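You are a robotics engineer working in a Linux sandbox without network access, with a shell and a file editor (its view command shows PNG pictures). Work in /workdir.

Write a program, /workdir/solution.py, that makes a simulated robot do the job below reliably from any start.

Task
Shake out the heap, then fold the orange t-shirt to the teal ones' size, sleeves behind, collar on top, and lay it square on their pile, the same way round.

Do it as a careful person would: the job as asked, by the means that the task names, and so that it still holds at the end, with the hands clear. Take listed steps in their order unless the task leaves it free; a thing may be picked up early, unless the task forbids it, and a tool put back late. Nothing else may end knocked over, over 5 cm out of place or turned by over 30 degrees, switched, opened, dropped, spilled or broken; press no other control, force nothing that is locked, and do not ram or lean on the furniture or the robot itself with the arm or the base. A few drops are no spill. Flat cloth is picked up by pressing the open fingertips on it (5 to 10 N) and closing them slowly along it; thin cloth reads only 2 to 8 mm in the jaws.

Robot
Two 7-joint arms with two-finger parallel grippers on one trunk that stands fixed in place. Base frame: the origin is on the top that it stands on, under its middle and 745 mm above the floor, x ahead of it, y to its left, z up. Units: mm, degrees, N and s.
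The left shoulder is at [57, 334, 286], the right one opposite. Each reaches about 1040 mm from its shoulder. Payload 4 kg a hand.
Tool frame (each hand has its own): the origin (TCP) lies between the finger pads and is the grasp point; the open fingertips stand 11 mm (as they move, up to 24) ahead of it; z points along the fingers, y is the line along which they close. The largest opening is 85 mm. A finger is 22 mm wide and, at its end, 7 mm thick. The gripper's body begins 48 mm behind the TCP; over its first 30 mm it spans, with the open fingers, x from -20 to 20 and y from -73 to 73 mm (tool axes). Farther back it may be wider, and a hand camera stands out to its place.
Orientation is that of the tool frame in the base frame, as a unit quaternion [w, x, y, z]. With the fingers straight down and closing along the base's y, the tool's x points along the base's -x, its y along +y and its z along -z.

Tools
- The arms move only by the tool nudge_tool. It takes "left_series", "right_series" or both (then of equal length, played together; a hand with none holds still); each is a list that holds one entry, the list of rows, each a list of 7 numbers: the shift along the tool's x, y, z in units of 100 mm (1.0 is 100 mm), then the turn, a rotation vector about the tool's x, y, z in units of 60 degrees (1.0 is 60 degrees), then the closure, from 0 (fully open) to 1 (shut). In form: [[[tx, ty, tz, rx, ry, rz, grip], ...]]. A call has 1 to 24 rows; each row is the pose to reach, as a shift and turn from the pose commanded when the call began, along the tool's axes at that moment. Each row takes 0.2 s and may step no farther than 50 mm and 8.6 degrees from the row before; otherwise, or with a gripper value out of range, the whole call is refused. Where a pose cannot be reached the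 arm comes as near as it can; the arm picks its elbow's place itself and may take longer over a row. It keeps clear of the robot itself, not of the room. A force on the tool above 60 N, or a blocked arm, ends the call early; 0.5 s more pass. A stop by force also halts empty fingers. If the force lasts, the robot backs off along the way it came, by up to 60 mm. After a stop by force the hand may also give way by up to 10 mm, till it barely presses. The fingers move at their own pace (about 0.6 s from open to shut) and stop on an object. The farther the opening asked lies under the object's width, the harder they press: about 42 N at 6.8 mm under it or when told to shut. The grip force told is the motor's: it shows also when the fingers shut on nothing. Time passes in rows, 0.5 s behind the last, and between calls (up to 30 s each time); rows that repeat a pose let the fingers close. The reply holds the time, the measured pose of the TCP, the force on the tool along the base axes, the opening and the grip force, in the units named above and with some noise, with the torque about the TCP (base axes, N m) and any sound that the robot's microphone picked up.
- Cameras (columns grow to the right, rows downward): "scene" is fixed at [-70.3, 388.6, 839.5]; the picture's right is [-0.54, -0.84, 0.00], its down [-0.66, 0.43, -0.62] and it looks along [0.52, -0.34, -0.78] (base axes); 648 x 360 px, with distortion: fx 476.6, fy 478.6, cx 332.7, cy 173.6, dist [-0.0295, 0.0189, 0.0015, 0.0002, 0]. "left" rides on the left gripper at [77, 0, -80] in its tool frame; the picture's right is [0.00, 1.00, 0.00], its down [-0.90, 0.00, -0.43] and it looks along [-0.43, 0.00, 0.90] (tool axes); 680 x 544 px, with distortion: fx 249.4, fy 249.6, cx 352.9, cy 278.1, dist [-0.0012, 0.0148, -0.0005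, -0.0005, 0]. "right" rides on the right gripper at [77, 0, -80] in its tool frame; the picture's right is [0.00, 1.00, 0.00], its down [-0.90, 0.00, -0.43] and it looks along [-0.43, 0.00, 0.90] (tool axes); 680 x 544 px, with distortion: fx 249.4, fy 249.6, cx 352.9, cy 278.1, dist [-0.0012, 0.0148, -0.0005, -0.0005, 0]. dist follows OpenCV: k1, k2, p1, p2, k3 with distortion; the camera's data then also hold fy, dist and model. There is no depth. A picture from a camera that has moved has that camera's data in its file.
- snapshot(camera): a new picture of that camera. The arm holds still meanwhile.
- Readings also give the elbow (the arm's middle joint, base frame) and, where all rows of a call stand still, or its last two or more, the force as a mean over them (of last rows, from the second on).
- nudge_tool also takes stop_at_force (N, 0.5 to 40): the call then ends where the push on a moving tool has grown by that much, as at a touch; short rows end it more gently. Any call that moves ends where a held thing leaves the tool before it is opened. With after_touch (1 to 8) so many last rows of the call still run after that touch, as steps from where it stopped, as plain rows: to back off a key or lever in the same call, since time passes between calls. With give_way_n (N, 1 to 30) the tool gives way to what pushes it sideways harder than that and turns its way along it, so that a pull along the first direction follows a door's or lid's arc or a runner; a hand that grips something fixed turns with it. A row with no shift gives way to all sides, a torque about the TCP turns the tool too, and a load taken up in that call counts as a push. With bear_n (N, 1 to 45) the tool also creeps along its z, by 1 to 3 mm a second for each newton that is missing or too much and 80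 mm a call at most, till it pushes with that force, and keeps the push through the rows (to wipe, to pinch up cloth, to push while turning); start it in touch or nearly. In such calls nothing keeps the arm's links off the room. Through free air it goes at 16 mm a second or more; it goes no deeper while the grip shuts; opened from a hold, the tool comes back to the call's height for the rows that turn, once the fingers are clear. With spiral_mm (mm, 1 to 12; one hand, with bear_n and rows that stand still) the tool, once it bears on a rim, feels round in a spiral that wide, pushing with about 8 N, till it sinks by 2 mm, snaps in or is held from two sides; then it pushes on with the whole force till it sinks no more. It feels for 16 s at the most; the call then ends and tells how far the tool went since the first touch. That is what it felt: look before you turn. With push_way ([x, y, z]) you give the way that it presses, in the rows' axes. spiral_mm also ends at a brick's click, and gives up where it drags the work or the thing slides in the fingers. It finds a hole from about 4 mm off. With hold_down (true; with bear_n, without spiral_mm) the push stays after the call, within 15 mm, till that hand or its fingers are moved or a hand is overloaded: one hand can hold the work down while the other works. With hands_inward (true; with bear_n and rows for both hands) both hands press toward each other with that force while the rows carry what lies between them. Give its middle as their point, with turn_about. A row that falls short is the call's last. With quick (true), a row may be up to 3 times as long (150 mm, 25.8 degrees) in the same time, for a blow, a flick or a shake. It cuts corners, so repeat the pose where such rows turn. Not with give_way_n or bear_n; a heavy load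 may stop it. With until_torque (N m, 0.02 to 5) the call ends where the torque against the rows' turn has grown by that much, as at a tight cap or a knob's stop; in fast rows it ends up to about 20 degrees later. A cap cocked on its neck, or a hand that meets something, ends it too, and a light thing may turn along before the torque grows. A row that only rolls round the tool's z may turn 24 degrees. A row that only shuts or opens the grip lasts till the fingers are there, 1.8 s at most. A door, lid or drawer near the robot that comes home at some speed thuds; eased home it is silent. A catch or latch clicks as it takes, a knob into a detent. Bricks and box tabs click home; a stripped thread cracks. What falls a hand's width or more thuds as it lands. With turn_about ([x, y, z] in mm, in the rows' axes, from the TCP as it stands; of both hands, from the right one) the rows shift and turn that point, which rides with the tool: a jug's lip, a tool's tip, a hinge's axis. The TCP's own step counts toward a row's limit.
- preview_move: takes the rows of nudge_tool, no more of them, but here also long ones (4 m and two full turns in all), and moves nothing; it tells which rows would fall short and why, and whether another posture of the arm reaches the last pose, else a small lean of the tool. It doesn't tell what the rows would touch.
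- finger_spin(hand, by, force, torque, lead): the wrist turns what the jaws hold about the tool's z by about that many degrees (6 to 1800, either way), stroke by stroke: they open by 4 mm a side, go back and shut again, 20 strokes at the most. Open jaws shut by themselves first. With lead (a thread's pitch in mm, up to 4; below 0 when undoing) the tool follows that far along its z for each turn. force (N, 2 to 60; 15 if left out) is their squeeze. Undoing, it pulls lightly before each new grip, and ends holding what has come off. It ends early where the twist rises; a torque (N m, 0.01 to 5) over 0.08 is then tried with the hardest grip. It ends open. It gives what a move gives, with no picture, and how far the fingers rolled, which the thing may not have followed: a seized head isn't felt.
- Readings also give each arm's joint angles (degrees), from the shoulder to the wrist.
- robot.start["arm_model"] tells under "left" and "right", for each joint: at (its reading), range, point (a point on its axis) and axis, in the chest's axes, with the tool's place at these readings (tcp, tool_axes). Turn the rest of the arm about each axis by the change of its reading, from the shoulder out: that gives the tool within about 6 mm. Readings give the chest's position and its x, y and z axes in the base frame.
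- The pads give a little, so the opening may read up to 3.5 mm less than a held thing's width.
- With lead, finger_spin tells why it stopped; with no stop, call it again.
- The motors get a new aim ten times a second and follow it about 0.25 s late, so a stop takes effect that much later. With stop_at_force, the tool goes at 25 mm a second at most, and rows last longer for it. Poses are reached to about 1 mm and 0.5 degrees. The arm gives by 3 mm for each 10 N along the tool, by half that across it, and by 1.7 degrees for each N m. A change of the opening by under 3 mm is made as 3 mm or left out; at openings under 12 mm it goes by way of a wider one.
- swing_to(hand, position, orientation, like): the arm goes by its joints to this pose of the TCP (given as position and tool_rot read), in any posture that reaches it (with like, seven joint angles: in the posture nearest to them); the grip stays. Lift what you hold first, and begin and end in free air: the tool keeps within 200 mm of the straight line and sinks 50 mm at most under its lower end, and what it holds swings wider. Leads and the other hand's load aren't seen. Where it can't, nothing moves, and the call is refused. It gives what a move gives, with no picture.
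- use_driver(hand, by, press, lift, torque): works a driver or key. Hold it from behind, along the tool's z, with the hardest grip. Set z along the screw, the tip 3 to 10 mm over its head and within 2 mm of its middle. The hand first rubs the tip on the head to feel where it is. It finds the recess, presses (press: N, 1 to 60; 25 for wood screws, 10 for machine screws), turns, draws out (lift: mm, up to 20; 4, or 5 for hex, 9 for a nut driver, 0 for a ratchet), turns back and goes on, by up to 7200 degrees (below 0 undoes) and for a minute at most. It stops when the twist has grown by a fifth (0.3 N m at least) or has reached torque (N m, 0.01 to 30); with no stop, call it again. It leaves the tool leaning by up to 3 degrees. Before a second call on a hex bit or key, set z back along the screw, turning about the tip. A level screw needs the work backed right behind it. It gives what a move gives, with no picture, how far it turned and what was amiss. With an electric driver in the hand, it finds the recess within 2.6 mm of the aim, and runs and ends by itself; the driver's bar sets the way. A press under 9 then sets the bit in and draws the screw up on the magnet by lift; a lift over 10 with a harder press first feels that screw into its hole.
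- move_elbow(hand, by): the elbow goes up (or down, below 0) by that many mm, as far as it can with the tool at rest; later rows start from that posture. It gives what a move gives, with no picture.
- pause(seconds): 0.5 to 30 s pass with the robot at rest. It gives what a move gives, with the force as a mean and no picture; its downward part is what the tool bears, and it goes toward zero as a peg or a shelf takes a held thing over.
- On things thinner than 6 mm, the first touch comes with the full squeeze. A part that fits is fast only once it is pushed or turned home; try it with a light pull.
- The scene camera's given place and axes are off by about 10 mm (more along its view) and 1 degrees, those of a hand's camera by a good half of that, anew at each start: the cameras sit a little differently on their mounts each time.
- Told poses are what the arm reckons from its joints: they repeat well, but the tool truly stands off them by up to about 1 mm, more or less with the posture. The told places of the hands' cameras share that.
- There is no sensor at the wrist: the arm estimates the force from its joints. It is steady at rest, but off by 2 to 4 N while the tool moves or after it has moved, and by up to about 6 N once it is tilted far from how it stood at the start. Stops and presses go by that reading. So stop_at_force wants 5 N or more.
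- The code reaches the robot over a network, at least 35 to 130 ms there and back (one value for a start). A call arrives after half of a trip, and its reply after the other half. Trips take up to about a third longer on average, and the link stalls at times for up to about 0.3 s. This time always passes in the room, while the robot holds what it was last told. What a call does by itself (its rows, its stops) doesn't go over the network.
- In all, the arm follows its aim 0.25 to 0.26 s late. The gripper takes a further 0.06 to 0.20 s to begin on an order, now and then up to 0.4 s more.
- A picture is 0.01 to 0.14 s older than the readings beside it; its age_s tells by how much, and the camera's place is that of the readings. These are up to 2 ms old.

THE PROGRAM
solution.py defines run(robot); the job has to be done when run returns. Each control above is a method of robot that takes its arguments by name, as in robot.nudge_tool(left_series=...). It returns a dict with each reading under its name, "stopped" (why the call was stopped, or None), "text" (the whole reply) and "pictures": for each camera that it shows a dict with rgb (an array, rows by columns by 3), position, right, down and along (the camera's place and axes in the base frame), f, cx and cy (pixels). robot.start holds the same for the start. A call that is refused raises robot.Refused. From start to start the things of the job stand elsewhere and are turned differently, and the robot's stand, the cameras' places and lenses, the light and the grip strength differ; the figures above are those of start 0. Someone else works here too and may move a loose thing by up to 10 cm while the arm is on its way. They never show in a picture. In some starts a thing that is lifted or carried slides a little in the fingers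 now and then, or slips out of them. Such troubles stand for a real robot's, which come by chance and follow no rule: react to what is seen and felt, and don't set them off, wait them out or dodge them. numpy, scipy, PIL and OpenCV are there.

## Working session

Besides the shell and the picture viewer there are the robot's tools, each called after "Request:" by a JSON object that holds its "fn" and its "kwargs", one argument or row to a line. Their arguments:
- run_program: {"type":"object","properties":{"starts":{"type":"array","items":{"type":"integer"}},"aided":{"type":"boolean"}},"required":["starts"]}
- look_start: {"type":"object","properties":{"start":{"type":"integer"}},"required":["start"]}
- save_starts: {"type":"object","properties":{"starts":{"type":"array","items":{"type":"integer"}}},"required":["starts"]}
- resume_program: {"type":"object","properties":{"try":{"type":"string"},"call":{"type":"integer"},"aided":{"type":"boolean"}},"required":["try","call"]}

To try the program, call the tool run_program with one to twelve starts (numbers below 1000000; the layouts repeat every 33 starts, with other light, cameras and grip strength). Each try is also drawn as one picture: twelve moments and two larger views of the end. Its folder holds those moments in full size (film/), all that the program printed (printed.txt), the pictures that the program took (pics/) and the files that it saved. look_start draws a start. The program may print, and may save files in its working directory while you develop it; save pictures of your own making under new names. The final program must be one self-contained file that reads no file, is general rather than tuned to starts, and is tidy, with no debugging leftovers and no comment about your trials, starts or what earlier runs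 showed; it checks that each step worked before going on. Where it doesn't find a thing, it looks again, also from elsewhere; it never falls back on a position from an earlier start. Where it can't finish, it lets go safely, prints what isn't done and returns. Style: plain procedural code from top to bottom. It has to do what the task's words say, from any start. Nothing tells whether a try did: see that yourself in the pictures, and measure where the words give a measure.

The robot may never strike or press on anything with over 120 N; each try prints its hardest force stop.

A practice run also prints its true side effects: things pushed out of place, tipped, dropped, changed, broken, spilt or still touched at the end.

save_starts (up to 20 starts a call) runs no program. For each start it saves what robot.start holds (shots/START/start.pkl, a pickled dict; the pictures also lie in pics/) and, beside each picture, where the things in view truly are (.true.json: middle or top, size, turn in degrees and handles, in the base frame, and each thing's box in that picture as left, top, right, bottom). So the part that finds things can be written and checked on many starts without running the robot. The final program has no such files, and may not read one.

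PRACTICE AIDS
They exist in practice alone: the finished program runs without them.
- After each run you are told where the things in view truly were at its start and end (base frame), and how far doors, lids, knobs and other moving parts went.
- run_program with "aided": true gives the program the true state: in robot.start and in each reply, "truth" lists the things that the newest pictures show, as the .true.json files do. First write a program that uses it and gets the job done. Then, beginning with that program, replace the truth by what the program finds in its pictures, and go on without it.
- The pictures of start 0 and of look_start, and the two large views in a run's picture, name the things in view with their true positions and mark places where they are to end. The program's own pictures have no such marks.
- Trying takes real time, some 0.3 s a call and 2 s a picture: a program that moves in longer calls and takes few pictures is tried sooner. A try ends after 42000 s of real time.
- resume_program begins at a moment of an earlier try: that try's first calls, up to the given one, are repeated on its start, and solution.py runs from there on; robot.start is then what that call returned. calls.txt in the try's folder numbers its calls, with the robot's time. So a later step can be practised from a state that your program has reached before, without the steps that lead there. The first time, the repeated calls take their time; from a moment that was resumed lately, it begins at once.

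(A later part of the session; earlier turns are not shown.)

```bash
cd /workdir && cat src/c_see.py
```

```text
# ---------------------------------------------------------------- pictures

CELL = 2.0


def largest(mask):
    mask = ndimage.binary_opening(mask, iterations=2).astype(np.uint8)
    labels, count = ndimage.label(cv2.morphologyEx(mask, cv2.MORPH_CLOSE, cv2.getStructuringElement(cv2.MORPH_ELLIPSE, (7, 7))))
    return ndimage.binary_fill_holes(labels == 1 + np.bincount(labels.ravel())[1:].argmax()) if count else labels > 0


def colours(rgb):
    """Masks of the orange shirt, of the teal ones, and of all that is at least as warm in colour as wood."""
    red, green, blue = np.moveaxis(np.log(cv2.GaussianBlur(rgb.astype(np.float32), (0, 0), 1) + 4), -1, 0)
    warm = (red - blue > 0.15) & (red - green > 0.07) & (red > 4)
    glow = 1.3 * red - blue
    limit = np.percentile(cv2.erode(glow, np.ones((9, 9))), 99.7) - 0.25
    for _ in range(3):
        bright, dull = glow[warm & (glow > limit)], glow[warm & (glow <= limit)]
        if min(len(bright), len(dull)) < 300 or np.median(bright) - np.percentile(dull, 80) < 0.17:
            limit = np.inf
            break
        limit = (np.median(bright) + np.percentile(dull, 80)) / 2
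    if limit < np.inf and (np.median((red - blue)[glow > limit]) < 0.88 or np.median((red - blue)[warm & (glow <= limit)]) < 0.36):
        limit = np.inf
    return {"orange": largest((glow > limit) & (red - green > 0.1)),
            "teal": largest((np.minimum(green, blue) - red > 0.12) & (green > 3.7)),
            "warm": warm & (red - blue > 0.5 * np.percentile((red - blue)[glow <= limit], 88))}


def picture(shot):
    """A hand camera's shot without its distortion, cut off above the fingers."""
    lens = np.array([[shot["f"], 0, shot["cx"]], [0, shot.get("fy", shot["f"]), shot["cy"]], [0, 0, 1]], float)
    rgb = cv2.undistort(np.maximum(shot["rgb"], 1), lens, np.array(shot.get("dist", [0] * 5), float))
    rgb = rgb[:int(shot["cy"] + 0.1 * shot["f"])]
    return {"rgb": rgb, "shown": ndimage.binary_erosion(rgb.any(-1), iterations=3), **colours(rgb), "lens": lens,
            "place": np.array(shot["position"], float), "axes": np.array([shot[a] for a in ("right", "down", "along")], float)}


def remounted(pic, mount):
    """The picture with its camera shifted and turned a little."""
    return dict(pic, place=pic["place"] + mount[:3] @ pic["axes"],
                axes=Rot.from_rotvec(mount[3:], degrees=True).as_matrix() @ pic["axes"])


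def snapshot(k):
    return dict(remounted(picture(call("snapshot", camera=HANDS[k])["pictures"][HANDS[k]]), S["mounts"][k]), hand=k)


def rays(pic, pixels):
    ray = np.c_[pixels, np.ones(len(pixels))] @ np.linalg.inv(pic["lens"]).T @ pic["axes"]
    return ray / length(ray)[:, None]


def pixels_of(pic, points, z):
    seen = (np.insert(points, 2, z, axis=-1) - pic["place"]) @ (pic["lens"] @ pic["axes"]).T
    return np.where(seen[..., 2:] > 1, seen[..., :2] / np.maximum(seen[..., 2:], 1), -9).astype(np.float32)


def grid(centre, way, along, across, cell=CELL):
    """Points round a centre, in rows along a way and columns across it."""
    steps = [np.arange(-half, half + cell / 2, cell) for half in (along, across)]
    return centre + np.stack(np.meshgrid(*steps, indexing="ij"), -1) @ axes(way)


def seen_at(pic, image, points, z):
    """What an image of the picture's size holds at a grid of points; 0 where they are out of view."""
    return cv2.remap(image, pixels_of(pic, points, z), None, cv2.INTER_LINEAR)


def calibrate(views):
    """How the hand cameras sit on their mounts: so that the rays to the same features in all views meet."""
    plan, finder, found = grid(np.array([400, 50]), 0, 450, 600, 1.5), cv2.SIFT_create(900, contrastThreshold=0.008), []
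    for _, pic in views:
        grey = cv2.cvtColor(pic["rgb"], cv2.COLOR_RGB2GRAY)
        inside = cv2.erode(seen_at(pic, pic["shown"].astype(np.uint8), plan, 0), np.ones((15, 15)))
        points, looks = finder.detectAndCompute(seen_at(pic, grey, plan, 0), inside)
        spots = plan[0, 0] + np.array([p.pt[::-1] for p in points]).reshape(-1, 2) * 1.5
        found.append((pixels_of(pic, spots, 0), looks))
    pairs = []
    for a in range(len(views)):
        for b in range(a):
            if min(len(found[a][0]), len(found[b][0])) > 5:
                near = cv2.BFMatcher().knnMatch(found[a][1], found[b][1], k=2)
                sure = [m for m, rival in near if m.distance < 0.75 * rival.distance]
                pairs.append((a, b, found[a][0][[m.queryIdx for m in sure]], found[b][0][[m.trainIdx for m in sure]]))
    usual = np.array([3, 3, 3, 0.35, 0.35, 0.35])

    def misses(x, scale):
        pics = [remounted(pic, x.reshape(2, 6)[k] * usual) for k, pic in views]
        out = [x]
        for a, b, at_a, at_b in pairs:
            u, v, base = rays(pics[a], at_a), rays(pics[b], at_b), pics[b]["place"] - pics[a]["place"]
            miss = (np.cross(u, v) @ base) / np.hypot(length(np.cross(u, base)), length(np.cross(v, base)))
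            out.append(np.tanh(miss / scale) * scale / 0.002)
        return np.concatenate(out)

    x = np.zeros(12)
    for scale in (0.02, 0.007, 0.003):
        x = least_squares(misses, x, args=(scale,), max_nfev=8).x
    return x.reshape(2, 6) * usual


def best_fit(pic, score, corners, z, centre, ways, reach):
    """The place and way at which a polygon covers the highest score, and the mean score under it."""
    half = np.ceil(np.abs(corners).max(0) / CELL) * CELL
    shape = np.zeros((2 * half / CELL + 1).astype(int), np.float32)
    cv2.fillPoly(shape, [np.round((corners + half)[:, ::-1] / CELL).astype(np.int32)], 1)
    fits = []
    for way in ways:
        points = grid(centre, way, *(half + reach))
        match = cv2.matchTemplate(cv2.GaussianBlur(seen_at(pic, score, points, z), (0, 0), 2), shape, cv2.TM_CCORR)
        at = np.array(np.unravel_index(match.argmax(), match.shape))
        fits.append((centre + (at * CELL - reach) @ axes(way), way, match.max() / shape.sum()))
    return max(fits, key=lambda fit: fit[2])


def outline(pic, mask, z):
    """The edge of a mask on the level z, as points 2 mm apart that run anticlockwise."""
    rims = cv2.findContours(cv2.resize(mask.astype(np.uint8), None, fx=3, fy=3), cv2.RETR_EXTERNAL, cv2.CHAIN_APPROX_NONE)[0]
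    if not rims:
        raise Setback("a shirt is not in view")
    ray = rays(pic, (max(rims, key=len)[:, 0] - 1) / 3)
    edge = pic["place"][:2] + ray[:, :2] * (z - pic["place"][2]) / np.minimum(ray[:, 2:], -0.05)
    edge = ndimage.gaussian_filter1d(edge, 3, axis=0, mode="wrap")
    run = np.r_[0, length(np.diff(edge, axis=0)).cumsum()]
    return np.stack([np.interp(np.arange(0, run[-1], CELL), run, c) for c in edge.T], -1)


def find_table(pics):
    """The outward ways of the table's four edges and their distances, as far as the pictures show its top."""
    plan = grid(np.zeros(2), 0, 1100, 1100, 5)
    votes = sum(seen_at(p, np.float32(np.where(p["teal"] | p["warm"], 1.5, -1) * p["shown"]), plan, 0) for p in pics)
    votes, fits = np.sign(votes) - np.float32(0.03), []
    for way in range(-60, 30):
        at = ((grid(np.zeros(2), way, 1000, 1000, 5) + 1100) / 5).astype(np.float32)
        score = cv2.remap(votes, at[..., 1], at[..., 0], cv2.INTER_LINEAR)
        spans = [(170, 260), (170, 260)]
        for axis in (0, 1, 0, 1):
            sums = np.moveaxis(score, axis, 0)[:, slice(*spans[1 - axis])].sum(1).cumsum()
            spans[axis] = sums[:200].argmin(), 200 + sums[200:].argmax()
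        (back, front), (right, left) = (np.array(spans) - 200) * 5.0
        fits.append((np.diff(sums[list(spans[1])])[0], way + 90.0 * np.arange(4), np.array([front, left, -back, -right])))
    return max(fits, key=lambda fit: fit[0])[1:]


def rectangle(edge):
    """The centre, way and half sizes of the smallest rectangle round some points, with its way along its length."""
    centre, size, way = cv2.minAreaRect(edge.astype(np.float32))
    return np.array(centre), way + 90 * (size[0] < size[1]), np.sort(size)[::-1] / 2


def pile_height(pic, others):
    """The level at which other pictures agree best on the pile's top with one taken above it."""
    plan = grid(outline(pic, pic["teal"], 0).mean(0), 0, 160, 160)
    greys = [(p, p["rgb"][..., 1].astype(np.float32)) for p in [pic] + others]
    marks = [(p, (cv2.GaussianBlur(g, (0, 0), 1) - cv2.GaussianBlur(g, (0, 0), 2.5))
              * ndimage.binary_erosion(p["teal"], iterations=5)) for p, g in greys]

    def agreement(z):
        first, *rest = [seen_at(p, np.clip(mark, -3, 3), plan, z) for p, mark in marks]
        return (first * sum(rest)).sum()

    return max(np.arange(10.0, 150), key=agreement)


def find_pile(pic, top):
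    """The pile's top shirt, from a picture taken above it; its way runs from the collar to the fold."""
    edge = outline(pic, pic["teal"], top - 6)
    centre, way, half = rectangle(edge)
    ends = (edge - centre) @ unit(way)
    hollow = -box_distance(edge, centre, way, half)
    if hollow[ends > 0.6 * half[0]].mean() > hollow[ends < -0.6 * half[0]].mean():
        way += 180
    return {"centre": centre, "way": wrap(way), "half": half, "top": top, "edge": local(edge, centre, way)}


def find_rim(pic, side):
    """How far from the pile's middle the tray's rim runs on one side, and how clearly it shows."""
    pile = S["pile"]
    middle = pile["half"][side // 90 % 2] + 35
    points = grid(pile["centre"] + middle * unit(pile["way"] + side), pile["way"] + side, 22, 35, 1)
    shade = np.log(seen_at(pic, pic["rgb"][..., 1], points, 10).mean(1) + 1)
    drop = shade[:-6] - shade[6:]
    return middle - 22 + drop.argmax(), drop.max() * (shade.min() > 1)


# ---------------------------------------------------------------- the shirt's outline

def area(edge):
    return cv2.contourArea(edge.astype(np.float32))


def extreme(edge, way, slack=1.5):
    """The middle of the part of an outline that reaches farthest in a way."""
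    reach = edge @ unit(way)
    return edge[reach > reach.max() - slack].mean(0)


def end_at(points, across, end=1):
    """How far an outline, given along and across, reaches toward its far (1) or near (-1) end at some places across."""
    off = np.abs(points[:, 1] - np.array(across)[..., None])
    return np.where(off < off.min(-1, keepdims=True) + 2, end * points[:, 0], -np.inf).max(-1)


def side_at(points, along, side):
    """How far an outline reaches to its left (1) or right (-1) at some places along."""
    return end_at(points[:, ::-1], along, side)


def find_collar(points):
    """The middle between the two peaks that a collar makes in the far end of an outline, and how marked they are."""
    across = np.arange(-50, 51, 2.0)
    ends = np.maximum(end_at(points, across[:, None] + [-72, -52, 0, 52, 72]), points[:, 0].max() - 45)
    score = ndimage.gaussian_filter1d(ends @ [-0.35, 0.85, -1, 0.85, -0.35], 2)
    return np.array([ends[score.argmax(), [1, 3]].mean(), across[score.argmax()]]), score.max()


def find_axis(edge, way, sides=SIDES, half=0):
    """Of a shirt at full length: the hem's middle, the way and distance to the collar, and how clearly that shows.

    The middle is taken to lie half in from the given sides.
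    """
    hem = edge.mean(0)
    for _ in range(3):
        points = local(edge, hem, way)
        waist = 80 - np.median(end_at(points, np.arange(-40, 41, 10), -1))
        across = np.mean([s * (np.median(side_at(points, waist + np.arange(-30, 31, 10), s)) - half) for s in sides])
        collar, clear = find_collar(points - (waist, across))
        hem, way = hem + (waist, across) @ axes(way) - 80 * unit(way + heading(collar)), way + heading(collar)
    return hem, way, length(collar) + 80, clear


def find_band(edge, way):
    """Of a shirt with its sides folded in: its middle, way and length, and its half widths from the near end on."""
    centre = edge.mean(0)
    for _ in range(4):
        points = local(edge, centre, way)
        near, far = points[:, 0].min(), points[:, 0].max()
        along = np.linspace(near + 38, far - 38, 9)
        halves = np.array([side_at(points, along, s) for s in SIDES])
        slope, off = np.polyfit(along - along.mean(), (halves[0] - halves[1]) / 2, 1)
        centre, way = centre + (along.mean(), off) @ axes(way), way + np.degrees(np.arctan(slope))
    return centre, way, far - near, halves
```

```bash
cd /workdir && cat src/d_steps.py
```

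```text
# ---------------------------------------------------------------- going, looking, pinching

LEAD = 5


def swing(k, q):
    """Take arm k to a pose by its joints, with the elbow up; tells whether it could."""
    try:
        call("swing_to", hand=HANDS[k], position=behind(q, TIP).tolist(),
             orientation=np.roll(orient(q).as_quat(), 1).tolist(), like=[float(j) for j in arm(k, q)[1]])
    except S["robot"].Refused:
        return False
    S["aim"][k, :6] = measured(k)[:6]
    return True


def travel(pairs):
    """Move the empty hands through free air, and put an arm's posture right where it drifts."""
    for part in np.array_split(np.array(pairs), (len(pairs) + 1) // 2):
        try:
            track(part, 110)
        except Setback:
            pass
        for k, q in enumerate(part[-1]):
            if np.abs(wrap(reading(k, "joint angles") - arm(k, q)[1])).max() > 25:
                swing(k, q)
    for k in (0, 1, 0):
        if length(measured(k)[:6] - pairs[-1][k, :6]) > 6:
            swing(k, pairs[-1][k])
        S["aim"][k, :6] = measured(k)[:6]


def reachable(pairs):
    try:
        return elbows_clear(pairs) and "short" not in call("preview_move", **series(pairs[:24]))["text"]
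    except S["robot"].Refused:
        return False


def approach(path, turns=(0, 180)):
    """Bring the hands over the start of a path; gives the path as they can follow it."""
    path = [[alter(q, (0, 0, 100)) for q in path[0]], *path]
    for margin, rank in ((12, 0), (28, 0), (20, 1), (20, 2)):
        pairs = plan(path, margin, LEAD, turns)[rank % len(turns) ** 2]
        travel(pairs[:LEAD + 1])
        if length(S["aim"] - pairs[LEAD]).max() < 30 and reachable(pairs[LEAD + 1:]):
            return pairs[LEAD + 1:]
    raise Setback("the arms cannot follow the path")


def onward(path):
    """A path as the hands can follow it from where they stand."""
    for margin in (12, 28, 45):
        pairs = plan(path, margin)[0]
        if reachable(pairs):
            return pairs
    raise Setback("the arms cannot follow the path")


def alone(k, poses):
    """A path for hand k, with the other hand waiting aside."""
    waiting = aside(1 - k, poses)
    return [[q, waiting][::SIDES[k]] for q in poses]


def easiest(choices):
    """Of choices of a hand, its poses and a price, the index of the one that strains the arm least."""
    return np.argmin([price + sum(arm_strain(k, wound(k, np.array(poses)), 25)[1:]).max() for k, poses, price in choices])


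def view(centre, way, height):
    """A picture from above a place, with its long side along a way."""
    choices = []
    for k in (0, 1):
        for turn in (90, 270):
            for lean in range(-20, 40, 4):
                q = frame(centre, way + turn)(70 - 0.12 * height, 0, 0, opening=85)
                q[4:6] = lean * unit(heading(SHOULDERS[k, :2] - centre))
                poses = wound(k, alter(q, back=height)[None])
                choices.append((k, poses, lean ** 2 + 0.2 * np.abs(poses[0] - S["aim"][k])[[0, 1, 3]].sum()))
    k, poses, _ = choices[easiest(choices)]
    travel(plan(alone(k, poses), 15, LEAD)[0])
    return snapshot(k)


def survey(height):
    """Pictures all over the table from both hands."""
    views = []
    for x, ys, yaw in ((330, (170, -170), 90), (300, (200, -200), 0), (380, (300, -230), -90)):
        pair = np.array([[x, y, height, 180 + s * yaw, 0, 0, 85] for s, y in zip(SIDES, ys)], float)
        if not views:
            for k in [k for k in (0, 1) if not swing(k, pair[k])]:
                swing(k, pair[k])
        travel([pair])
        views += [(k, snapshot(k)) for k in (0, 1)]
    return views


def spot(colour, pics):
    """Roughly where a colour lies on the table, or None."""
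    plan = grid(np.array([300, 0]), 0, 700, 800, 10)
    votes = sum(seen_at(p, np.float32(p[colour] - 0.4 * p["shown"]), plan, 20) for p in pics)
    found = largest((votes > 0.3) & (past_edges(plan).max(-1) < 0))
    return plan[found].mean(0) if found.any() else None


def look(colour, centre, way, height=390):
    """A picture from above that shows all of the shirts of one colour; searches where they are not as expected."""
    for attempt in range(5):
        if centre is None:
            centre = spot(colour, [pic for _, pic in survey(400 - 30 * attempt)])
        if centre is not None:
            pic = view(centre, way, height)
            if pic[colour].sum() < 1500 or area(outline(pic, pic[colour], 10)) > 220000:
                centre = None
                continue
            edge = local(outline(pic, pic[colour], 10), centre, way)
            off = (edge.max(0) + edge.min(0)) / 2
            whole = (pic[colour] & ~ndimage.binary_erosion(pic["shown"])).sum() < 30
            if length(off) < (45 if whole else 12):
                return pic
            centre = centre + off @ axes(way)
    raise Setback(f"no {colour} shirt is to be seen")


def see_pile():
    pile = S["pile"]
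    pic = look("teal", pile["centre"], pile["way"], 330)
    pile.update(find_pile(pic, pile["top"]), pic=pic)


def see_shirt(height=390, z=5):
    """Look at the orange shirt, where and as it is expected to lie, and note its outline on the level z."""
    shirt = S["shirt"]
    pic = look("orange", shirt["centre"], shirt["way"], height)
    edge = outline(pic, pic["orange"], z)
    if pile_distance(edge.mean(0)) < 0:
        z += S["pile"]["top"]
        edge = outline(pic, pic["orange"], z)
    shirt.update(pic=pic, edge=edge, centre=edge.mean(0), z=z)


def check_unmoved(k, pic, colour, z):
    """Check from close by that the cloth under a hand still lies as in an earlier picture."""
    near, points = snapshot(k), grid(S["aim"][k, :2], 0, 70, 70)
    then, now, *shown = (seen_at(p, np.uint8(p[name]), points, z) > 0 for name in (colour, "shown") for p in (pic, near))
    if ndimage.binary_erosion((then != now) & shown[0] & shown[1], iterations=3).sum() > 200:
        raise Setback(f"the {colour} cloth has moved")


def check_held(hands=(0, 1)):
    if min(reading(k, "finger_gap") for k in hands) < 1.0:
        raise Setback("a hand has caught nothing")


def pinch(opened, shut):
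    """Set the open fingertips down and close them slowly; rows that also stir the hand keep their pace."""
    steps = int(np.ceil(opened[:, 6].min() / 14))
    keys = [[alter(q, back=by) for q in opened] for by in (14, 0, -0.3)]
    for i in range(1, steps + 2):
        pair = opened + min(1, i / steps) * (shut - opened) * [1, 1, 0, 0, 0, 0, 1]
        keys.append([alter(q, orient(q).apply([0.8 * (-1) ** i, 0, 0])) for q in pair])
    track(keys)


def let_go(pairs):
    """Open the fingers where they stand, then draw off through some pairs of poses."""
    track([[alter(q, (0, 0, up), opening=gone[6]) for q, gone in zip(S["aim"], pairs[0])] for up in (1.5, 3)])
    track(pairs)


def slide_tray(pic, shift, turn):
    """Take the pile's tray by its rim, found in a picture from above, and slide it over the table."""
    pile, choices = S["pile"], []
    stations = (0, 0, 5.5, 24), (0, 0, 5.5, 0), (0.5, 0, 5.5, 0), (1, 0, 5.5, 0), (1, 6, 25, 20), (1, 30, 120, 20)
    for side in (0, 90, 180, 270):
        rim, clear = find_rim(pic, side)
        for k, yaw in ((0, 90), (0, 270), (1, 90), (1, 270)):
            poses = [frame(pile["centre"] + t * shift, pile["way"] + side + t * turn)(rim + out, 0, z, yaw, opening, (18, 0))
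                     for t, out, z, opening in stations]
            choices.append((k, poses, 2000 * (clear < 0.25) - 0.3 * shift @ unit(pile["way"] + side)))
    k, poses, _ = choices[easiest(choices)]
    pairs = approach(alone(k, poses), (0,))
    check_unmoved(k, pic, "teal", pile["top"])
    pinch(*pairs[:2])
    check_held([k])
    track(pairs[2:4], 20)
    pile.update(centre=pile["centre"] + shift, way=pile["way"] + turn)
    let_go(pairs[4:])


def get_bearings(robot):
    """Survey the table, set the cameras right, and find the pile and the heap."""
    S.clear()
    S.update(robot=robot, now=robot.start, model=robot.start["arm_model"], mounts=np.zeros((2, 6)))
    S.update(aim=np.array([measured(k) for k in (0, 1)]), table=(90.0 * np.arange(4), np.array([600, 450, 200, 450])))
    views = [(k, picture(robot.start["pictures"][HANDS[k]])) for k in (0, 1)] + survey(380)
    S["table"] = find_table([pic for _, pic in views])
    above = look("teal", spot("teal", [pic for _, pic in views]), S["table"][0][0], 330)
    views.append((above["hand"], above))
    S["mounts"] = calibrate(views)
    *pics, above = [remounted(pic, S["mounts"][k]) for k, pic in views]
    S["table"] = find_table(pics + [above])
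    S["pile"] = dict(find_pile(above, pile_height(above, pics)), pic=above)
    S["shirt"] = {"centre": spot("orange", pics), "way": S["table"][0][0]}
    see_shirt(330, 10)
```

```bash
cd /workdir && cat src/e_cloth.py dev/e7.py dev/hook.py dev/mk2.sh dev/lay2.py
```

```text
# ---------------------------------------------------------------- handling the shirt

def both(at, rows, opening=0):
    """Mirrored pairs of poses, closing along the way, from rows of along, across, z and the wrists' lean along."""
    return [[at(along, s * across, z, 90, opening, (lean, 0)) for s in SIDES] for along, across, z, lean in rows]


def leaving(pair, away):
    """Pairs of poses in which the open hands stroke off from a pair, each by its shift, and rise."""
    return [[alter(q, np.add(by, (0, 0, up)), opening=30) for q, by in zip(pair, away)] for up in (0, 110)]


def shift(way, along, across=0, up=4):
    return [*((along, across) @ axes(way)), up]


def take(path):
    """Pinch the shirt from the first pair of a path to the second; gives the rest as the hands can follow it."""
    pairs = approach(path)
    for k in (0, 1):
        check_unmoved(k, S["shirt"]["pic"], "orange", S["shirt"]["z"])
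    pinch(*pairs[:2])
    check_held()
    return pairs[2:]


def lay(pairs, halt=0):
    """Carry what is pinched along a path, with a halt after so many pairs, and leave it by the last two."""
    if halt:
        track(pairs[:halt])
        check_held()
    track(pairs[halt:-2])
    let_go(pairs[-2:])


def set_down():
    """After a setback: lower what still hangs from the hands onto the free part of the table, let go and rise."""
    try:
        if any(q[6] == 0 and q[2] > 130 and reading(k, "finger_gap") > 1 for k, q in enumerate(S["aim"])):
            half = min(length(S["aim"][0, :2] - S["aim"][1, :2]) / 2, 120)
            track(onward(both(frame(*S["room"]), [(130, half, S["aim"][:, 2].max(), 0), (320, half, 60, 0)])))
    except Setback as trouble:
        print(f"Could not lower the shirt: {trouble}.")
    try:
        let_go([[alter(q, back=np.clip(150 - q[2], 5, 120), opening=max(q[6], 30)) for q in S["aim"]]])
    except Setback as trouble:
        print(f"Could not draw back: {trouble}.")


def far_ends():
    """The two ends of the shirt to shake it by, the left one first: of a spread shirt, its sleeves."""
    edge, way = S["shirt"]["edge"], S["shirt"]["way"]
    if is_spread():
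        return np.array([extreme(edge, way + s * 72, 12) for s in SIDES])
    across = max(S["table"][0][0] + np.arange(25, 205), key=lambda a: np.ptp(edge @ unit(a)))
    for _ in range(5):
        ends = np.array([extreme(edge, across + turn, 22) for turn in (0, 180)])
        across = heading(ends[0] - ends[1])
    return ends


def shake_out():
    """Lift the shirt by two far ends, draw them apart, shake it, and lay it down with its lower edge near the robot."""
    ends, air = far_ends(), frame(np.array([390, 0]), S["room"][1] / 2)
    heap, half = frame(ends.mean(0), wrap(heading(ends[0] - ends[1]) - 90)), length(ends[0] - ends[1]) / 2 - 11
    widest = 2.38 * S["pile"]["half"][1]
    path = [[heap(0, s * half, 1, 90, opening, (0, s * 15)) for s in SIDES] for opening in (45, 0)]
    half = min(half + 20, widest - 10)
    pairs = take(path + both(heap, [(0, half, 130, 0)]) + both(air, [(0, half, 370, 0), (0, widest, 350, 0)]))
    track(pairs[:2])
    try:
        track(pairs[2:], 10, stop_at_force=6)
        half = widest
    except Setback:
        half = length(S["aim"][0, :2] - S["aim"][1, :2]) / 2 - 12
    check_held()
    low, high = onward(both(air, [(0, half - 4, 320, 0), (0, half - 8, 430, 0)]))
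    track([low] + [high, high, low, low] * 3, 140)
    check_held()
    hem, way = spread_room(2 * half)
    near = min(half, 190)
    path = both(frame(hem, way), [(-50, half, 305, 0), (5, half, 272, 0), (75, half - 5, 225, 0), (195, near, 120, 0), (260, near, 55, 0)])
    S["shirt"].update(centre=hem + 130 * unit(way), way=way)
    lay(onward(path + leaving(path[-1], [shift(way, 10, s * 12, 10) for s in SIDES])), 1)


def is_spread():
    return area(S["shirt"]["edge"]) > 1.8 * area(S["pile"]["edge"])


def lay_flat():
    """Lift the shirt by the corners of its hem and draw it toward the robot onto the table, so that it lies face down."""
    edge, way = S["shirt"]["edge"], S["shirt"]["way"]
    for _ in range(2):
        corners = np.array([extreme(edge, way + s * 135) for s in SIDES])
        way += wrap(heading(corners[0] - corners[1]) - 90 - way)
    now, half = frame(corners.mean(0), way), length(corners[0] - corners[1]) / 2 - 14
    hem, way = S["room"]
    path = both(now, [(12, half, -1, 0)], 45) + both(now, [(12, half, -1, 0), (30, half, 70, 0)])
    path += both(frame(hem, way), [(330, half, 400, 0), (470, half, 445, 0), (415, half, 417, 0), (350, half, 373, 0),
                                   (185, half, 190, 0), (48, half, 42, -10), (8, half, 15, -25)])
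    pairs = take(path + leaving(path[-1], [shift(way, -25, s * 5) for s in SIDES]))
    S["shirt"].update(centre=hem + 207 * unit(way), way=way)
    lay(pairs, 3)


def full_length(sides=SIDES):
    """The hem's middle, the way, the length and the outline of a shirt that shows its collar at the far end."""
    hem, way, tall, collar = find_axis(S["shirt"]["edge"], S["shirt"]["way"], sides, S["pile"]["half"][1] - 3)
    if tall < 3.5 * S["pile"]["half"][0] or collar < 6:
        raise Setback("the shirt does not lie at full length")
    return hem, way, tall, local(S["shirt"]["edge"], hem, way)


def is_flat():
    _, _, tall, points = full_length()
    halves = np.array([side_at(points, [70, 110, 150, 190, tall - 90], s) for s in SIDES]) / S["pile"]["half"][1]
    return halves.min() > 1.48 and halves.mean(0).min() > 1.6


def fold_side(side):
    """Fold one side over the back, one hand at the hem and one at the sleeve; the left side comes first."""
    hem, way, tall, points = full_length(SIDES if side > 0 else [1])
    at, half = frame(hem, way), S["pile"]["half"][1]
    corner = extreme(points[points[:, 0] < 120], side * 135)
    cuff = extreme(points[points[:, 0] > tall / 2], side * V["dir"], 8)
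    paths = []
    for along, crease in ((corner[0] + 16, half - 9), (cuff[0], half + 8)):
        grip = side_at(points, along, side) - 26
        swing_radius = max(grip - crease, 8)
        drag = V["drag"]
        arc = [at(along, side * (grip + drag - swing_radius * (1 - np.cos(t))), max(0.85 * swing_radius * np.sin(t), 18 - 2 * side),
                  lean=(0, -side * V["lean"] * t / np.pi)) for t in np.radians([35, 75, 120, 180])]
        paths.append([at(along, side * (grip + 20), -1, opening=40), at(along, side * (grip + drag), -1)] + arc)
    path = list(np.swapaxes(paths, 0, 1))
    pairs = take(path + leaving(path[-1], [shift(way, 0, -side * 35), shift(way, 0, -side * V["sweep"][0], V["sweep"][1])]))
    S["shirt"].update(centre=hem + (tall / 2, -50 * (side > 0)) @ axes(way), way=way)
    lay(pairs)


def is_side_folded(side):
    _, _, tall, points = full_length([1])
    off = side_at(points, np.linspace(40, tall - 45, 12), side) - S["pile"]["half"][1]
    return off.min() > -24 and off.max() < 18


def fold_in_half():
    """Fold the collar end over toward the hem, so that the collar comes on top."""
    centre, way, tall, halves = find_band(S["shirt"]["edge"], S["shirt"]["way"])
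    if tall < 3.4 * S["pile"]["half"][0]:
        raise Setback("the shirt does not lie at full length")
    at, across = frame(centre, way), (halves[:, -1] - 17) * SIDES
    grips = end_at(local(S["shirt"]["edge"], centre, way), across) - 15
    crease = tall / 2 - 2 * S["pile"]["half"][0] - 14
    path = [[at(a, b, 0, 90, opening) for a, b in zip(grips, across)] for opening in (45, 0)]
    for t in np.radians([30, 65, 100, 140, 180]):
        path.append([at(crease + r * np.cos(t), b, max(0.85 * r * np.sin(t), 24), 90, 0, (-30 * t / np.pi, 0))
                     for r, b in zip(grips - crease, across)])
    pairs = take(path + leaving(path[-1], [shift(way, -20)] * 2))
    S["shirt"].update(centre=centre + (crease - 115) * unit(way), way=way)
    lay(pairs)


def is_folded():
    _, _, tall, halves = find_band(S["shirt"]["edge"], S["shirt"]["way"])
    along, across = 2 * S["pile"]["half"]
    return -18 < tall - along < 42 and -22 < np.median(halves.sum(0)) - across and halves.sum(0).max() - across < 32


def lay_on_pile():
    """Lift the folded shirt by its fold and draw it onto the pile, collar end first."""
    centre, way, tall, halves = find_band(S["shirt"]["edge"], S["shirt"]["way"])
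    see_pile()
    pile = S["pile"]
    now, then = frame(centre, way), frame(pile["centre"], way + wrap(pile["way"] - way))
    grip, half, top, end = tall / 2 - V["bite"][0], halves[:, -1].mean() - 20, pile["top"] + 7, pile["half"][0] - 24
    clear = top + tall - 28
    path = both(now, [(grip, half, 3, 0)], V["bite"][1]) + both(now, [(grip, half, 3, 0), (grip - 15, half, 90, 0), (grip - 110, half, clear + 35, 0)])
    path += both(then, [(end - 250, half, clear + 28, 0), (end - 200, half, clear, 0), (end - 135, half, clear - 45, 10),
                        (end - 35, half, top + 48, 25), (end, half, top + 14, 30)])
    pairs = take(path + leaving(path[-1], [shift(pile["way"], 25)] * 2))
    S["shirt"].update(centre=pile["centre"], way=pile["way"])
    lay(pairs, 3)


def is_on_pile():
    centre, way, tall, halves = find_band(S["shirt"]["edge"], S["shirt"]["way"])
    pile, signs = S["pile"], np.array([(1, 1), (1, -1), (-1, 1), (-1, -1)])
    corners = local(centre + signs * (tall / 2, halves.mean()) @ axes(way), pile["centre"], pile["way"])
    return is_folded() and np.abs(corners - signs * (pile["half"] + 3)).max() < 19

def report(tag):
    sh = S["shirt"]; keep(sh["pic"]); t = S["truth"]["orange"]; out = [tag, "open", t["lies_open"], "top", t["top_z"]]
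    if tag in ("flat", "left", "right"):
        hem, way, tall, c = find_axis(sh["edge"], sh["way"], SIDES if tag == "flat" else [1], S["pile"]["half"][1] - 3); p = local(sh["edge"], hem, way)
        out += ["tall %.0f collar %.0f" % (tall, c), "neck", local(np.array(t["neck"][:2]), hem, way)[1].round()] + [side_at(p, np.linspace(40, tall - 45, 5), s).round().tolist() for s in SIDES]
    if tag in ("half", "pile", "back"):
        c, way, tall, h = find_band(sh["edge"], sh["way"]); out += ["tall %.0f" % tall, h.sum(0)[::2].round().tolist()]
    if tag in ("pile", "back"):
        p = S["truth"]["folded"]; out += ["off", local(c, S["pile"]["centre"], S["pile"]["way"]).round().tolist(), round(wrap(way - S["pile"]["way"]), 1), "true", local(np.array(t["corners"] + [t["neck"]])[:, :2], p["centre"][:2], p["yaw"] - 90).round().tolist()]
    log("REP", *out)

def achieve(tag, step, is_done, tries, *view):
    for _ in range(tries):
        log("STEP", tag)
        try: step()
        except Setback as trouble:
            log("SETBACK", trouble); set_down()
        see_shirt(*view); report(tag)
        try:
            if is_done(): return
        except Setback: pass
        log("REP notdone")

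def run(robot):
    global V
    get_bearings(robot); report("heap")
    c = np.array(S["truth"]["linen"]["centre"][:2]); hc = np.array(S["truth"]["orange"]["centre"][:2])
    i = min(LAYOUTS, key=lambda i: min(length(c - LAYOUTS[i]["tray"]), length(hc - LAYOUTS[i]["heap"])))
    V = VARS.get(int(i), VARS[0]); log("REP", i, list(V.values()))
    hem, way, (centre, pway, price) = flat_room(S["shirt"]["centre"])
    by, turn = centre - S["pile"]["centre"], pway - S["pile"]["way"]
    if price:
        slide_tray(S["pile"]["pic"], by, turn); see_pile()
    S["room"] = hem, way
    achieve("shake", shake_out, is_spread, 2)
    achieve("flat", lay_flat, is_flat, 2)
    achieve("left", lambda: fold_side(1), lambda: is_side_folded(1), 1, 340, 7)
    achieve("right", lambda: fold_side(-1), lambda: is_side_folded(-1), 1, 330, 8)
    achieve("half", fold_in_half, is_folded, 2, 300, 15)
    achieve("pile", lay_on_pile, is_on_pile, 1, 300, 18)
    if price:
        log("STEP tray")
        slide_tray(S["shirt"]["pic"], -by, -turn); S["shirt"].update(centre=S["pile"]["centre"], way=S["pile"]["way"])
        see_shirt(300, 18); report("back")

def mk(drag, lean, dir, sweep, bite): return dict(drag=drag, lean=lean, dir=dir, sweep=sweep, bite=bite)
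VARS = {0: mk(0, 0, 90, (40, 4), (14, 50)), 2: mk(20, 0, 90, (60, -6), (18, 60)), 5: mk(0, 20, 105, (60, -6), (14, 50)), 15: mk(20, 20, 90, (40, 4), (10, 45)),
        17: mk(0, 0, 105, (40, 4), (18, 60)), 32: mk(20, 0, 105, (60, -6), (14, 50)), 8: mk(0, 20, 90, (60, -6), (10, 45)), 10: mk(20, 20, 75, (60, -6), (14, 50)),
        13: mk(0, 0, 75, (60, -6), (18, 60)), 18: mk(20, 0, 90, (10, 15), (14, 50)), 20: mk(0, 0, 90, (60, -6), (10, 45)), 21: mk(0, 20, 90, (10, 15), (14, 50))}

import time as _t, json as _j
_T0=_t.time(); _call=call; _LOG=open("log.txt","w")
def log(*a):
    print(*a,file=_LOG); _LOG.flush()
def call(name,**kw):
    try: r=_call(name,**kw)
    except Exception as e:
        log("REFUSED",name,e); raise
    S["n"]=S.get("n",0)+1
    if r.get("truth"):
        S.setdefault("truth",{})
        for t in r["truth"]:
            n=t["name"].split()[0]
            if n!="folded" or t["centre"][2]>25: S["truth"][n]=t
    ex=[l for l in r["text"].split("\n") if not l.startswith(("time","left_","right_","chest","left joints","right joints"))]
    if name=="preview_move": log(S["n"],name,r["text"][:400].replace("\n"," | ")); return r
    if name=="snapshot":
        log(S["n"],name,kw["camera"],"TRUTH",_j.dumps(r.get("truth"))); return r
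    n=S["now"]
    log(S["n"],name,"t=%.1f real %.0f"%(n["time"],_t.time()-_T0),*[f'| {np.round(measured(k)[:6]).astype(int).tolist()} g {n[h+"_finger_gap"]} F {np.round(n[h+"_wrist_force"]).astype(int).tolist()} sw {swivel(k):.0f} j {np.round(n[h+"_joint angles"]).astype(int).tolist()}' for k,h in enumerate(HANDS)],*(["!!",ex] if ex else []))
    return r
def swivel(k):
    reach = behind(measured(k), TIP + HAND) - SHOULDERS[k]
    a, b = np.cross(reach, reading(k, "elbow") - SHOULDERS[k]), np.cross(reach, [0, 0, 1])
    return np.degrees(np.arctan2(length(np.cross(a, b)), a @ b))
import pickle as _p
def keep(pic):
    S["kept"]=S.get("kept",0)+1
    _p.dump(dict({k:pic[k] for k in ("rgb","lens","place","axes")},truth=S.get("truth"),n=S["n"],pile=S.get("pile")),open("keep%02d.pkl"%S["kept"],"wb"))
_ec=elbows_clear
def elbows_clear(keys):
    ok=_ec(keys)
    if not ok: log("ELBOW",np.round(np.array(keys)[-1]).tolist())
    return ok
#!/bin/sh
# usage: mk2.sh extra files (relative to /workdir)
cd /workdir; cat src/a_motion.py dev/hook.py src/b_plan.py src/c_see.py src/d_steps.py src/e_cloth.py "$@" > solution.py; python3 -m py_compile solution.py && wc solution.py
LAYOUTS = {'0': {'a': -45, 'front': 390.0, 'left': 725.0, 'tray': [471.0, 215.0], 'yaw': 70.0, 'heap': [182.0, 73.0], 'ends': [[209.0, 173.0], [125.0, -13.0]]}, '1': {'a': 0, 'front': 645.0, 'left': 580.0, 'tray': [353.0, 257.0], 'yaw': 95.0, 'heap': [367.0, -41.0], 'ends': [[326.0, 54.0], [374.0, -144.0]]}, '2': {'a': -45, 'front': 490.0, 'left': 615.0, 'tray': [417.0, 50.0], 'yaw': 24.0, 'heap': [200.0, -153.0], 'ends': [[205.0, -49.0], [161.0, -249.0]]}, '3': {'a': -45, 'front': 515.0, 'left': 620.0, 'tray': [435.0, 61.0], 'yaw': 64.0, 'heap': [185.0, -140.0], 'ends': [[179.0, -36.0], [158.0, -240.0]]}, '4':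 {'a': -45, 'front': 490.0, 'left': 735.0, 'tray': [455.0, 135.0], 'yaw': 33.0, 'heap': [237.0, -49.0], 'ends': [[253.0, 54.0], [189.0, -140.0]]}, '5': {'a': -45, 'front': 475.0, 'left': 630.0, 'tray': [436.0, 113.0], 'yaw': 72.0, 'heap': [133.0, -128.0], 'ends': [[172.0, -31.0], [66.0, -206.0]]}, '6': {'a': 0, 'front': 600.0, 'left': 585.0, 'tray': [371.0, 303.0], 'yaw': 67.0, 'heap': [373.0, -40.0], 'ends': [[323.0, 51.0], [391.0, -142.0]]}, '7': {'a': -45, 'front': 445.0, 'left': 715.0, 'tray': [417.0, 191.0], 'yaw': 61.0, 'heap': [228.0, -39.0], 'ends': [[243.0, 64.0], [181.0, -131.0]]}, '8': {'a': 0, 'front': 690.0, 'left': 430.0, 'tray': [439.0, 149.0], 'yaw': 85.0, 'heap': [430.0, -153.0], 'ends': [[347.0, -90.0], [488.0, -239.0]]}, '9': {'a': 0, 'front': 545.0, 'left': 575.0, 'tray': [316.0, 314.0], 'yaw': 96.0, 'heap': [252.0, 31.0], 'ends': [[207.0, 124.0], [265.0, -72.0]]}, '10': {'a': 0, 'front': 550.0, 'left': 635.0, 'tray': [282.0, 316.0], 'yaw': 85.0, 'heap': [217.0, 94.0], 'ends': [[162.0, 182.0], [241.0, -7.0]]}, '11': {'a': -45, 'front': 550.0, 'left': 685.0, 'tray': [545.0, 73.0], 'yaw': 63.0, 'heap': [268.0, -88.0], 'ends': [[324.0, 0.0], [187.0, -152.0]]}, '12': {'a': 0, 'front': 595.0, 'left': 415.0, 'tray': [306.0, 170.0], 'yaw': 104.0, 'heap': [245.0, -120.0], 'ends': [[226.0, -18.0], [230.0, -223.0]]}, '13': {'a': 0, 'front': 655.0, 'left': 620.0, 'tray': [363.0, 409.0], 'yaw': 69.0, 'heap': [385.0, 89.0], 'ends': [[296.0, 144.0], [450.0, 9.0]]}, '14': {'a': 0, 'front': 690.0, 'left': 575.0, 'tray': [437.0, 314.0], 'yaw': 95.0, 'heap': [360.0, -17.0], 'ends': [[290.0, 59.0], [402.0, -112.0]]}, '15': {'a': -45, 'front': 570.0, 'left': 555.0, 'tray': [390.0, 2.0], 'yaw': 25.0, 'heap': [202.0, -194.0], 'ends': [[240.0, -98.0], [135.0, -273.0]]}, '16':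 {'a': 0, 'front': 595.0, 'left': 510.0, 'tray': [318.0, 286.0], 'yaw': 89.0, 'heap': [283.0, -30.0], 'ends': [[213.0, 48.0], [324.0, -125.0]]}, '17': {'a': -45, 'front': 545.0, 'left': 670.0, 'tray': [494.0, 101.0], 'yaw': 71.0, 'heap': [261.0, -87.0], 'ends': [[321.0, -2.0], [177.0, -148.0]]}, '18': {'a': 0, 'front': 545.0, 'left': 620.0, 'tray': [308.0, 356.0], 'yaw': 118.0, 'heap': [286.0, 80.0], 'ends': [[199.0, 138.0], [348.0, -2.0]]}, '19': {'a': 0, 'front': 600.0, 'left': 555.0, 'tray': [368.0, 298.0], 'yaw': 111.0, 'heap': [358.0, -44.0], 'ends': [[322.0, 54.0], [359.0, -148.0]]}, '20': {'a': 0, 'front': 500.0, 'left': 640.0, 'tray': [277.0, 350.0], 'yaw': 89.0, 'heap': [236.0, 29.0], 'ends': [[169.0, 109.0], [273.0, -67.0]]}, '21': {'a': 0, 'front': 760.0, 'left': 480.0, 'tray': [546.0, 206.0], 'yaw': 104.0, 'heap': [456.0, -146.0], 'ends': [[410.0, -53.0], [470.0, -249.0]]}, '22': {'a': -45, 'front': 445.0, 'left': 525.0, 'tray': [376.0, 3.0], 'yaw': 39.0, 'heap': [159.0, -158.0], 'ends': [[165.0, -54.0], [119.0, -254.0]]}, '23': {'a': -45, 'front': 495.0, 'left': 550.0, 'tray': [400.0, 37.0], 'yaw': 50.0, 'heap': [166.0, -194.0], 'ends': [[143.0, -93.0], [155.0, -297.0]]}, '24': {'a': 0, 'front': 650.0, 'left': 575.0, 'tray': [384.0, 281.0], 'yaw': 102.0, 'heap': [422.0, -30.0], 'ends': [[355.0, 49.0], [459.0, -127.0]]}, '25': {'a': -45, 'front': 495.0, 'left': 730.0, 'tray': [470.0, 174.0], 'yaw': 43.0, 'heap': [250.0, -95.0], 'ends': [[268.0, 7.0], [200.0, -186.0]]}, '26': {'a': 0, 'front': 590.0, 'left': 535.0, 'tray': [317.0, 280.0], 'yaw': 117.0, 'heap': [334.0, -103.0], 'ends': [[265.0, -26.0], [374.0, -199.0]]}, '27': {'a': 0, 'front': 560.0, 'left': 560.0, 'tray': [307.0, 342.0], 'yaw': 68.0, 'heap': [297.0, 41.0], 'ends': [[222.0, 114.0], [344.0, -51.0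]]}, '28': {'a': 0, 'front': 640.0, 'left': 470.0, 'tray': [377.0, 204.0], 'yaw': 107.0, 'heap': [393.0, -122.0], 'ends': [[350.0, -27.0], [402.0, -225.0]]}, '29': {'a': 0, 'front': 640.0, 'left': 540.0, 'tray': [406.0, 278.0], 'yaw': 100.0, 'heap': [397.0, -99.0], 'ends': [[343.0, -11.0], [420.0, -200.0]]}, '30': {'a': 0, 'front': 590.0, 'left': 630.0, 'tray': [376.0, 388.0], 'yaw': 82.0, 'heap': [315.0, 13.0], 'ends': [[276.0, 109.0], [320.0, -91.0]]}, '31': {'a': 0, 'front': 600.0, 'left': 625.0, 'tray': [314.0, 351.0], 'yaw': 97.0, 'heap': [320.0, 101.0], 'ends': [[298.0, 202.0], [308.0, -2.0]]}, '32': {'a': -45, 'front': 390.0, 'left': 740.0, 'tray': [453.0, 275.0], 'yaw': 38.0, 'heap': [186.0, 88.0], 'ends': [[245.0, 173.0], [103.0, 26.0]]}}
```

```bash
cd /workdir && cat dev/dry2.py; export OMP_NUM_THREADS=1; (timeout 550 python3 dev/dry2.py 2 5 15 17 32 22 > /tmp/d1.txt 2>&1 &); timeout 550 python3 dev/dry2.py 8 10 13 18 20 21 > /tmp/d2.txt 2>&1; sleep 20; cat /tmp/d1.txt /tmp/d2.txt | cut -c1-260
```

```text
import sys,pickle,json,numpy as np,time,cv2,os,traceback
from scipy.spatial.transform import Rotation as Rot
os.chdir('/tmp'); W='/workdir/'
L=json.load(open(W+'dev/layouts.json')); verbose='-v' in sys.argv
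def mir(h): return np.array(h+[(a,-b) for a,b in h[::-1]],float)
FLAT=[(0,158),(240,158),(235,195),(330,200),(375,132),(415,55),(395,10)]
STRIP=[(0,86),(396,92),(415,55),(395,10)]
BUND=mir([(112,92),(-90,92),(-112,55),(-95,10)])
for st in [int(a) for a in sys.argv[1:] if a[0]!='-']:
    G={}; exec(compile(open(W+'solution.py').read(),'solution.py','exec'),G); S=G['S']; o=L[str(st)]; axes=G['axes']; unit=G['unit']
    things=json.load(open(W+f'shots/{st}/pics/000_scene.true.json'))['things']
    class R:
        class Refused(Exception): pass
        def __init__(s):
            st0=pickle.load(open(W+f'shots/{st}/start.pkl','rb')); s.now={k:v for k,v in st0.items() if k!='pictures'}; s.now['text']=''; s.tag='start'; s.worst={}
            s.pile=[np.array(o['tray']),o['yaw']-90]; e=np.array(o['ends'])
            s.cloth=e.mean(0)+np.array([(-5,118),(-62,38),(-88,-8),(-38,-72),(0,-118),(85,-112),(110,0),(80,70)])@axes(G['heading'](e[0]-e[1])-90)
            s.now['truth']=[dict(name='orange',centre=o['heap']+[30],own_corners=[[0,0,0]]*2+[p+[0] for p in o['ends']],corners=[[0,0,0]]*4,neck=[0,0,0],top_z=0,lies_open=0),dict(name='folded',centre=o['tray']+[36],yaw=o['yaw']),dict(name='linen',centre=o['tray']+[6])]
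            s.start=dict(s.now,pictures={h:s.shot(h) for h in ('left','right')})
        def pose(s,h): return np.array(s.now[h+'_position'],float),Rot.from_quat(np.roll(s.now[h+'_tool_rot'],-1))
        def shot(s,h):
            p,r=s.pose(h); c=p+r.apply([77,0,-80]); A=r.apply([[0,1,0],[-.9026,0,-.4305],[-.4305,0,.9026]])
            u,v=np.meshgrid((np.arange(680)-353)/249.,(np.arange(544)-278)/249.); d=np.stack([u,v,1+0*u],-1).astype(np.float32)@A.astype(np.float32)
            im=np.full((544,680,3),120,np.uint8); f,l=o['front']-10,o['left']-12
            for poly,z,col in ((np.array([(f,l),(f,l-1090),(f-800,l-1090),(f-800,l)])@axes(o['a']),0,(125,95,70)),(s.pile[0]+mir([(145,125),(-145,125)])@axes(s.pile[1]),10,(175,140,105)),(s.pile[0]+BUND@axes(s.pile[1]),36,(50,120,120)),(s.cloth,getattr(s,'z',4),(200,120,45))):
                m=np.zeros((2000,2000),np.uint8); cv2.fillPoly(m,[np.round(poly+1000).astype(np.int32)],1)
                at=(c[:2]+d[...,:2]*(z-c[2])/np.minimum(d[...,2:],-.01)+1000).astype(np.float32); k=cv2.remap(m,at,None,0)>0
                im[k]=np.array(col)*(1+.06*(np.sin(at[k][:,:1]**2/9000)*np.sin(at[k][:,1:]**2/11000)>0.3))
            return dict(rgb=im,position=c,right=A[0],down=A[1],along=A[2],f=249,cx=353,cy=278)
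        def put(s,k,p,r,gap=None):
            h=G['HANDS'][k]; s.now=dict(s.now); s.now[h+'_position']=p; s.now[h+'_tool_rot']=np.roll(r.as_quat(),1)
            if gap is not None: s.now[h+'_finger_gap']=max(gap,3)
            S['now']=s.now; q=G['measured'](k); s.now[h+'_joint angles']=np.array(G['arm'](k,q)[1]); return q
        def nudge_tool(s,**kw):
            lim=3 if kw.get('quick') else 1; P=[s.pose(h) for h in G['HANDS']]; n=len(kw['left_series'][0]); assert n<=24
            for h in G['HANDS']:
                rows=np.vstack([np.zeros(7),kw[h+'_series'][0]]); r=Rot.from_rotvec(rows[:,3:6]*60,degrees=True)
                assert np.linalg.norm(np.diff(rows[:,:3],axis=0),axis=1).max()<=.5*lim and np.degrees((r[:-1].inv()*r[1:]).magnitude()).max()<=8.6*lim,'row too long'
            for i in range(n):
                q=[]
                for k,h in enumerate(G['HANDS']):
                    w=np.array(kw[h+'_series'][0][i]); q.append(s.put(k,P[k][0]+P[k][1].apply(w[:3]*100),P[k][1]*Rot.from_rotvec(w[3:6]*60,degrees=True),85*(1-w[6])))
                if 'table' in S:
                    a,b=[G['arm_strain'](k,q[k],0) for k in (0,1)]
                    s.worst[s.tag]=np.maximum(s.worst.get(s.tag,0),[a[1],b[1],G['crowding'](a[0],b[0],0),np.hypot(*q[0][4:6]),np.hypot(*q[1][4:6])])
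            if '-t' in sys.argv: print(s.tag,n,np.round(q).astype(int).tolist(),np.round(s.worst.get(s.tag,0)).tolist())
            s.now['time']+=.6+.2*n; return s.now
        def swing_to(s,hand,position,orientation,like):
            s.now=dict(s.now); s.now[hand+'_joint angles']=like; s.put(G['HANDS'].index(hand),position,Rot.from_quat(np.roll(orientation,-1))); return s.now
        def pause(s,seconds): return s.now
        def preview_move(s,**kw): return {'text':'ok'}
        def snapshot(s,camera): return dict(s.now,pictures={camera:s.shot(camera) if camera!='scene' else None})
        def after(s):
            t=s.tag; F=lambda p:S['room'][0]+p@axes(S['room'][1]); m=(s.pose('left')[0]+s.pose('right')[0])[:2]/2
            if t in('start','tray'): s.pile=[S['pile']['centre'],S['pile']['way']]
            if t=='shake': o_,w=G['spread_room'](440); s.cloth=o_+mir([(0,158),(200,158),(200,220),(270,220)])@axes(w)
            if t=='flat': s.cloth=F(mir(FLAT)); s.sides=0
            if t in('left','right'): s.sides+=1; s.cloth=F(np.array(STRIP+[(a,-b) for a,b in (FLAT if s.sides==1 else STRIP)[::-1]]))
            if t=='half': s.cloth=F(BUND+(75,0))
            if t=='pile' or (t=='tray' and getattr(s,'z',0)): s.cloth=s.pile[0]+BUND@axes(s.pile[1]); s.z=55; s.tag='tray'
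    r=R(); lg=G['let_go']
    def log(*a):
        if str(a[0]).startswith('STEP'): r.tag=' '.join(a).split()[1]
        if verbose and not isinstance(a[0],int): print(*[str(x)[:150] for x in a])
    def let_go(*a,**k): lg(*a,**k); r.after()
    G.update(log=log,let_go=let_go,keep=lambda p:0)
    t=time.process_time()
    try: G['run'](r)
    except Exception: print(traceback.format_exc()[-900:])
    print(st,'cpu %.0f t %.0f'%(time.process_time()-t,r.now['time']),' '.join(k+str(np.round(v).astype(int).tolist()).replace(' ','') for k,v in r.worst.items()))
2 cpu 22 t 147 start[3,0,0,20,7] shake[0,0,0,16,37] flat[0,0,680,23,19] left[0,0,0,11,3] right[0,0,0,21,12] half[0,1163,55,23,70] pile[0,0,0,28,16] tray[0,8,0,22,18]
5 cpu 22 t 154 start[3,0,0,18,7] shake[0,0,0,19,35] flat[0,0,0,21,17] left[0,0,0,18,19] right[0,0,0,16,19] half[0,1538,378,24,70] pile[0,0,0,28,16] tray[0,0,0,25,19]
15 cpu 19 t 150 start[4,0,0,19,21] shake[0,0,0,14,37] flat[0,0,0,33,29] left[0,0,0,18,16] right[0,0,0,12,18] half[0,0,0,14,36] pile[0,0,0,30,18] tray[0,7,0,23,19]
17 cpu 16 t 122 start[0,0,0,7,7] shake[0,22,0,16,33] flat[0,0,1628,35,45] left[0,0,0,10,11] right[0,0,0,14,38] half[552,0,59,33,17] pile[0,0,0,23,35] tray[0,0,0,11,7]
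32 cpu 18 t 141 start[3,0,0,21,7] shake[0,0,0,18,25] flat[0,0,0,20,17] left[0,0,0,24,7] right[0,0,0,28,14] half[0,0,0,28,15] pile[0,0,0,25,24] tray[0,2,0,15,21]
22 cpu 17 t 149 start[1,0,0,17,8] shake[0,0,0,15,32] flat[142,4,41,23,23] left[4,0,0,11,5] right[0,0,0,24,12] half[1100,0,0,35,19] pile[0,0,0,30,15] tray[0,5,0,24,14]
8 cpu 21 t 119 start[0,0,0,9,7] shake[0,0,0,12,22] flat[0,0,0,32,25] left[0,0,0,10,20] right[0,0,0,20,15] half[0,0,0,19,35] pile[0,0,0,30,20] tray[0,0,0,23,8]
10 cpu 16 t 118 start[0,0,0,25,7] shake[0,0,0,22,27] flat[0,0,0,20,23] left[0,0,16,16,16] right[0,0,0,14,17] half[18,0,31,21,41] pile[0,0,0,38,22] tray[0,0,0,28,14]
13 cpu 16 t 117 start[0,0,0,12,7] shake[0,0,0,22,22] flat[0,0,2,24,16] left[0,0,0,4,14] right[0,0,0,15,3] half[0,0,0,17,15] pile[0,0,0,29,32] tray[0,0,0,26,20]
18 cpu 15 t 120 start[0,0,0,21,7] shake[0,0,0,24,27] flat[0,0,261,20,17] left[0,0,0,11,18] right[0,0,0,14,10] half[0,23,0,28,29] pile[0,0,0,52,18] tray[0,0,0,29,17]
20 cpu 15 t 119 start[0,0,0,25,8] shake[0,0,0,25,42] flat[0,0,0,29,32] left[0,0,0,18,7] right[0,0,0,9,17] half[0,0,0,20,20] pile[76,0,0,36,44] tray[0,0,0,25,8]
21 cpu 17 t 115 start[0,0,0,7,7] shake[0,0,0,14,22] flat[0,0,0,35,28] left[0,0,0,14,14] right[0,0,0,19,12] half[0,0,0,15,25] pile[0,0,0,26,18] tray[0,0,0,15,16]
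```

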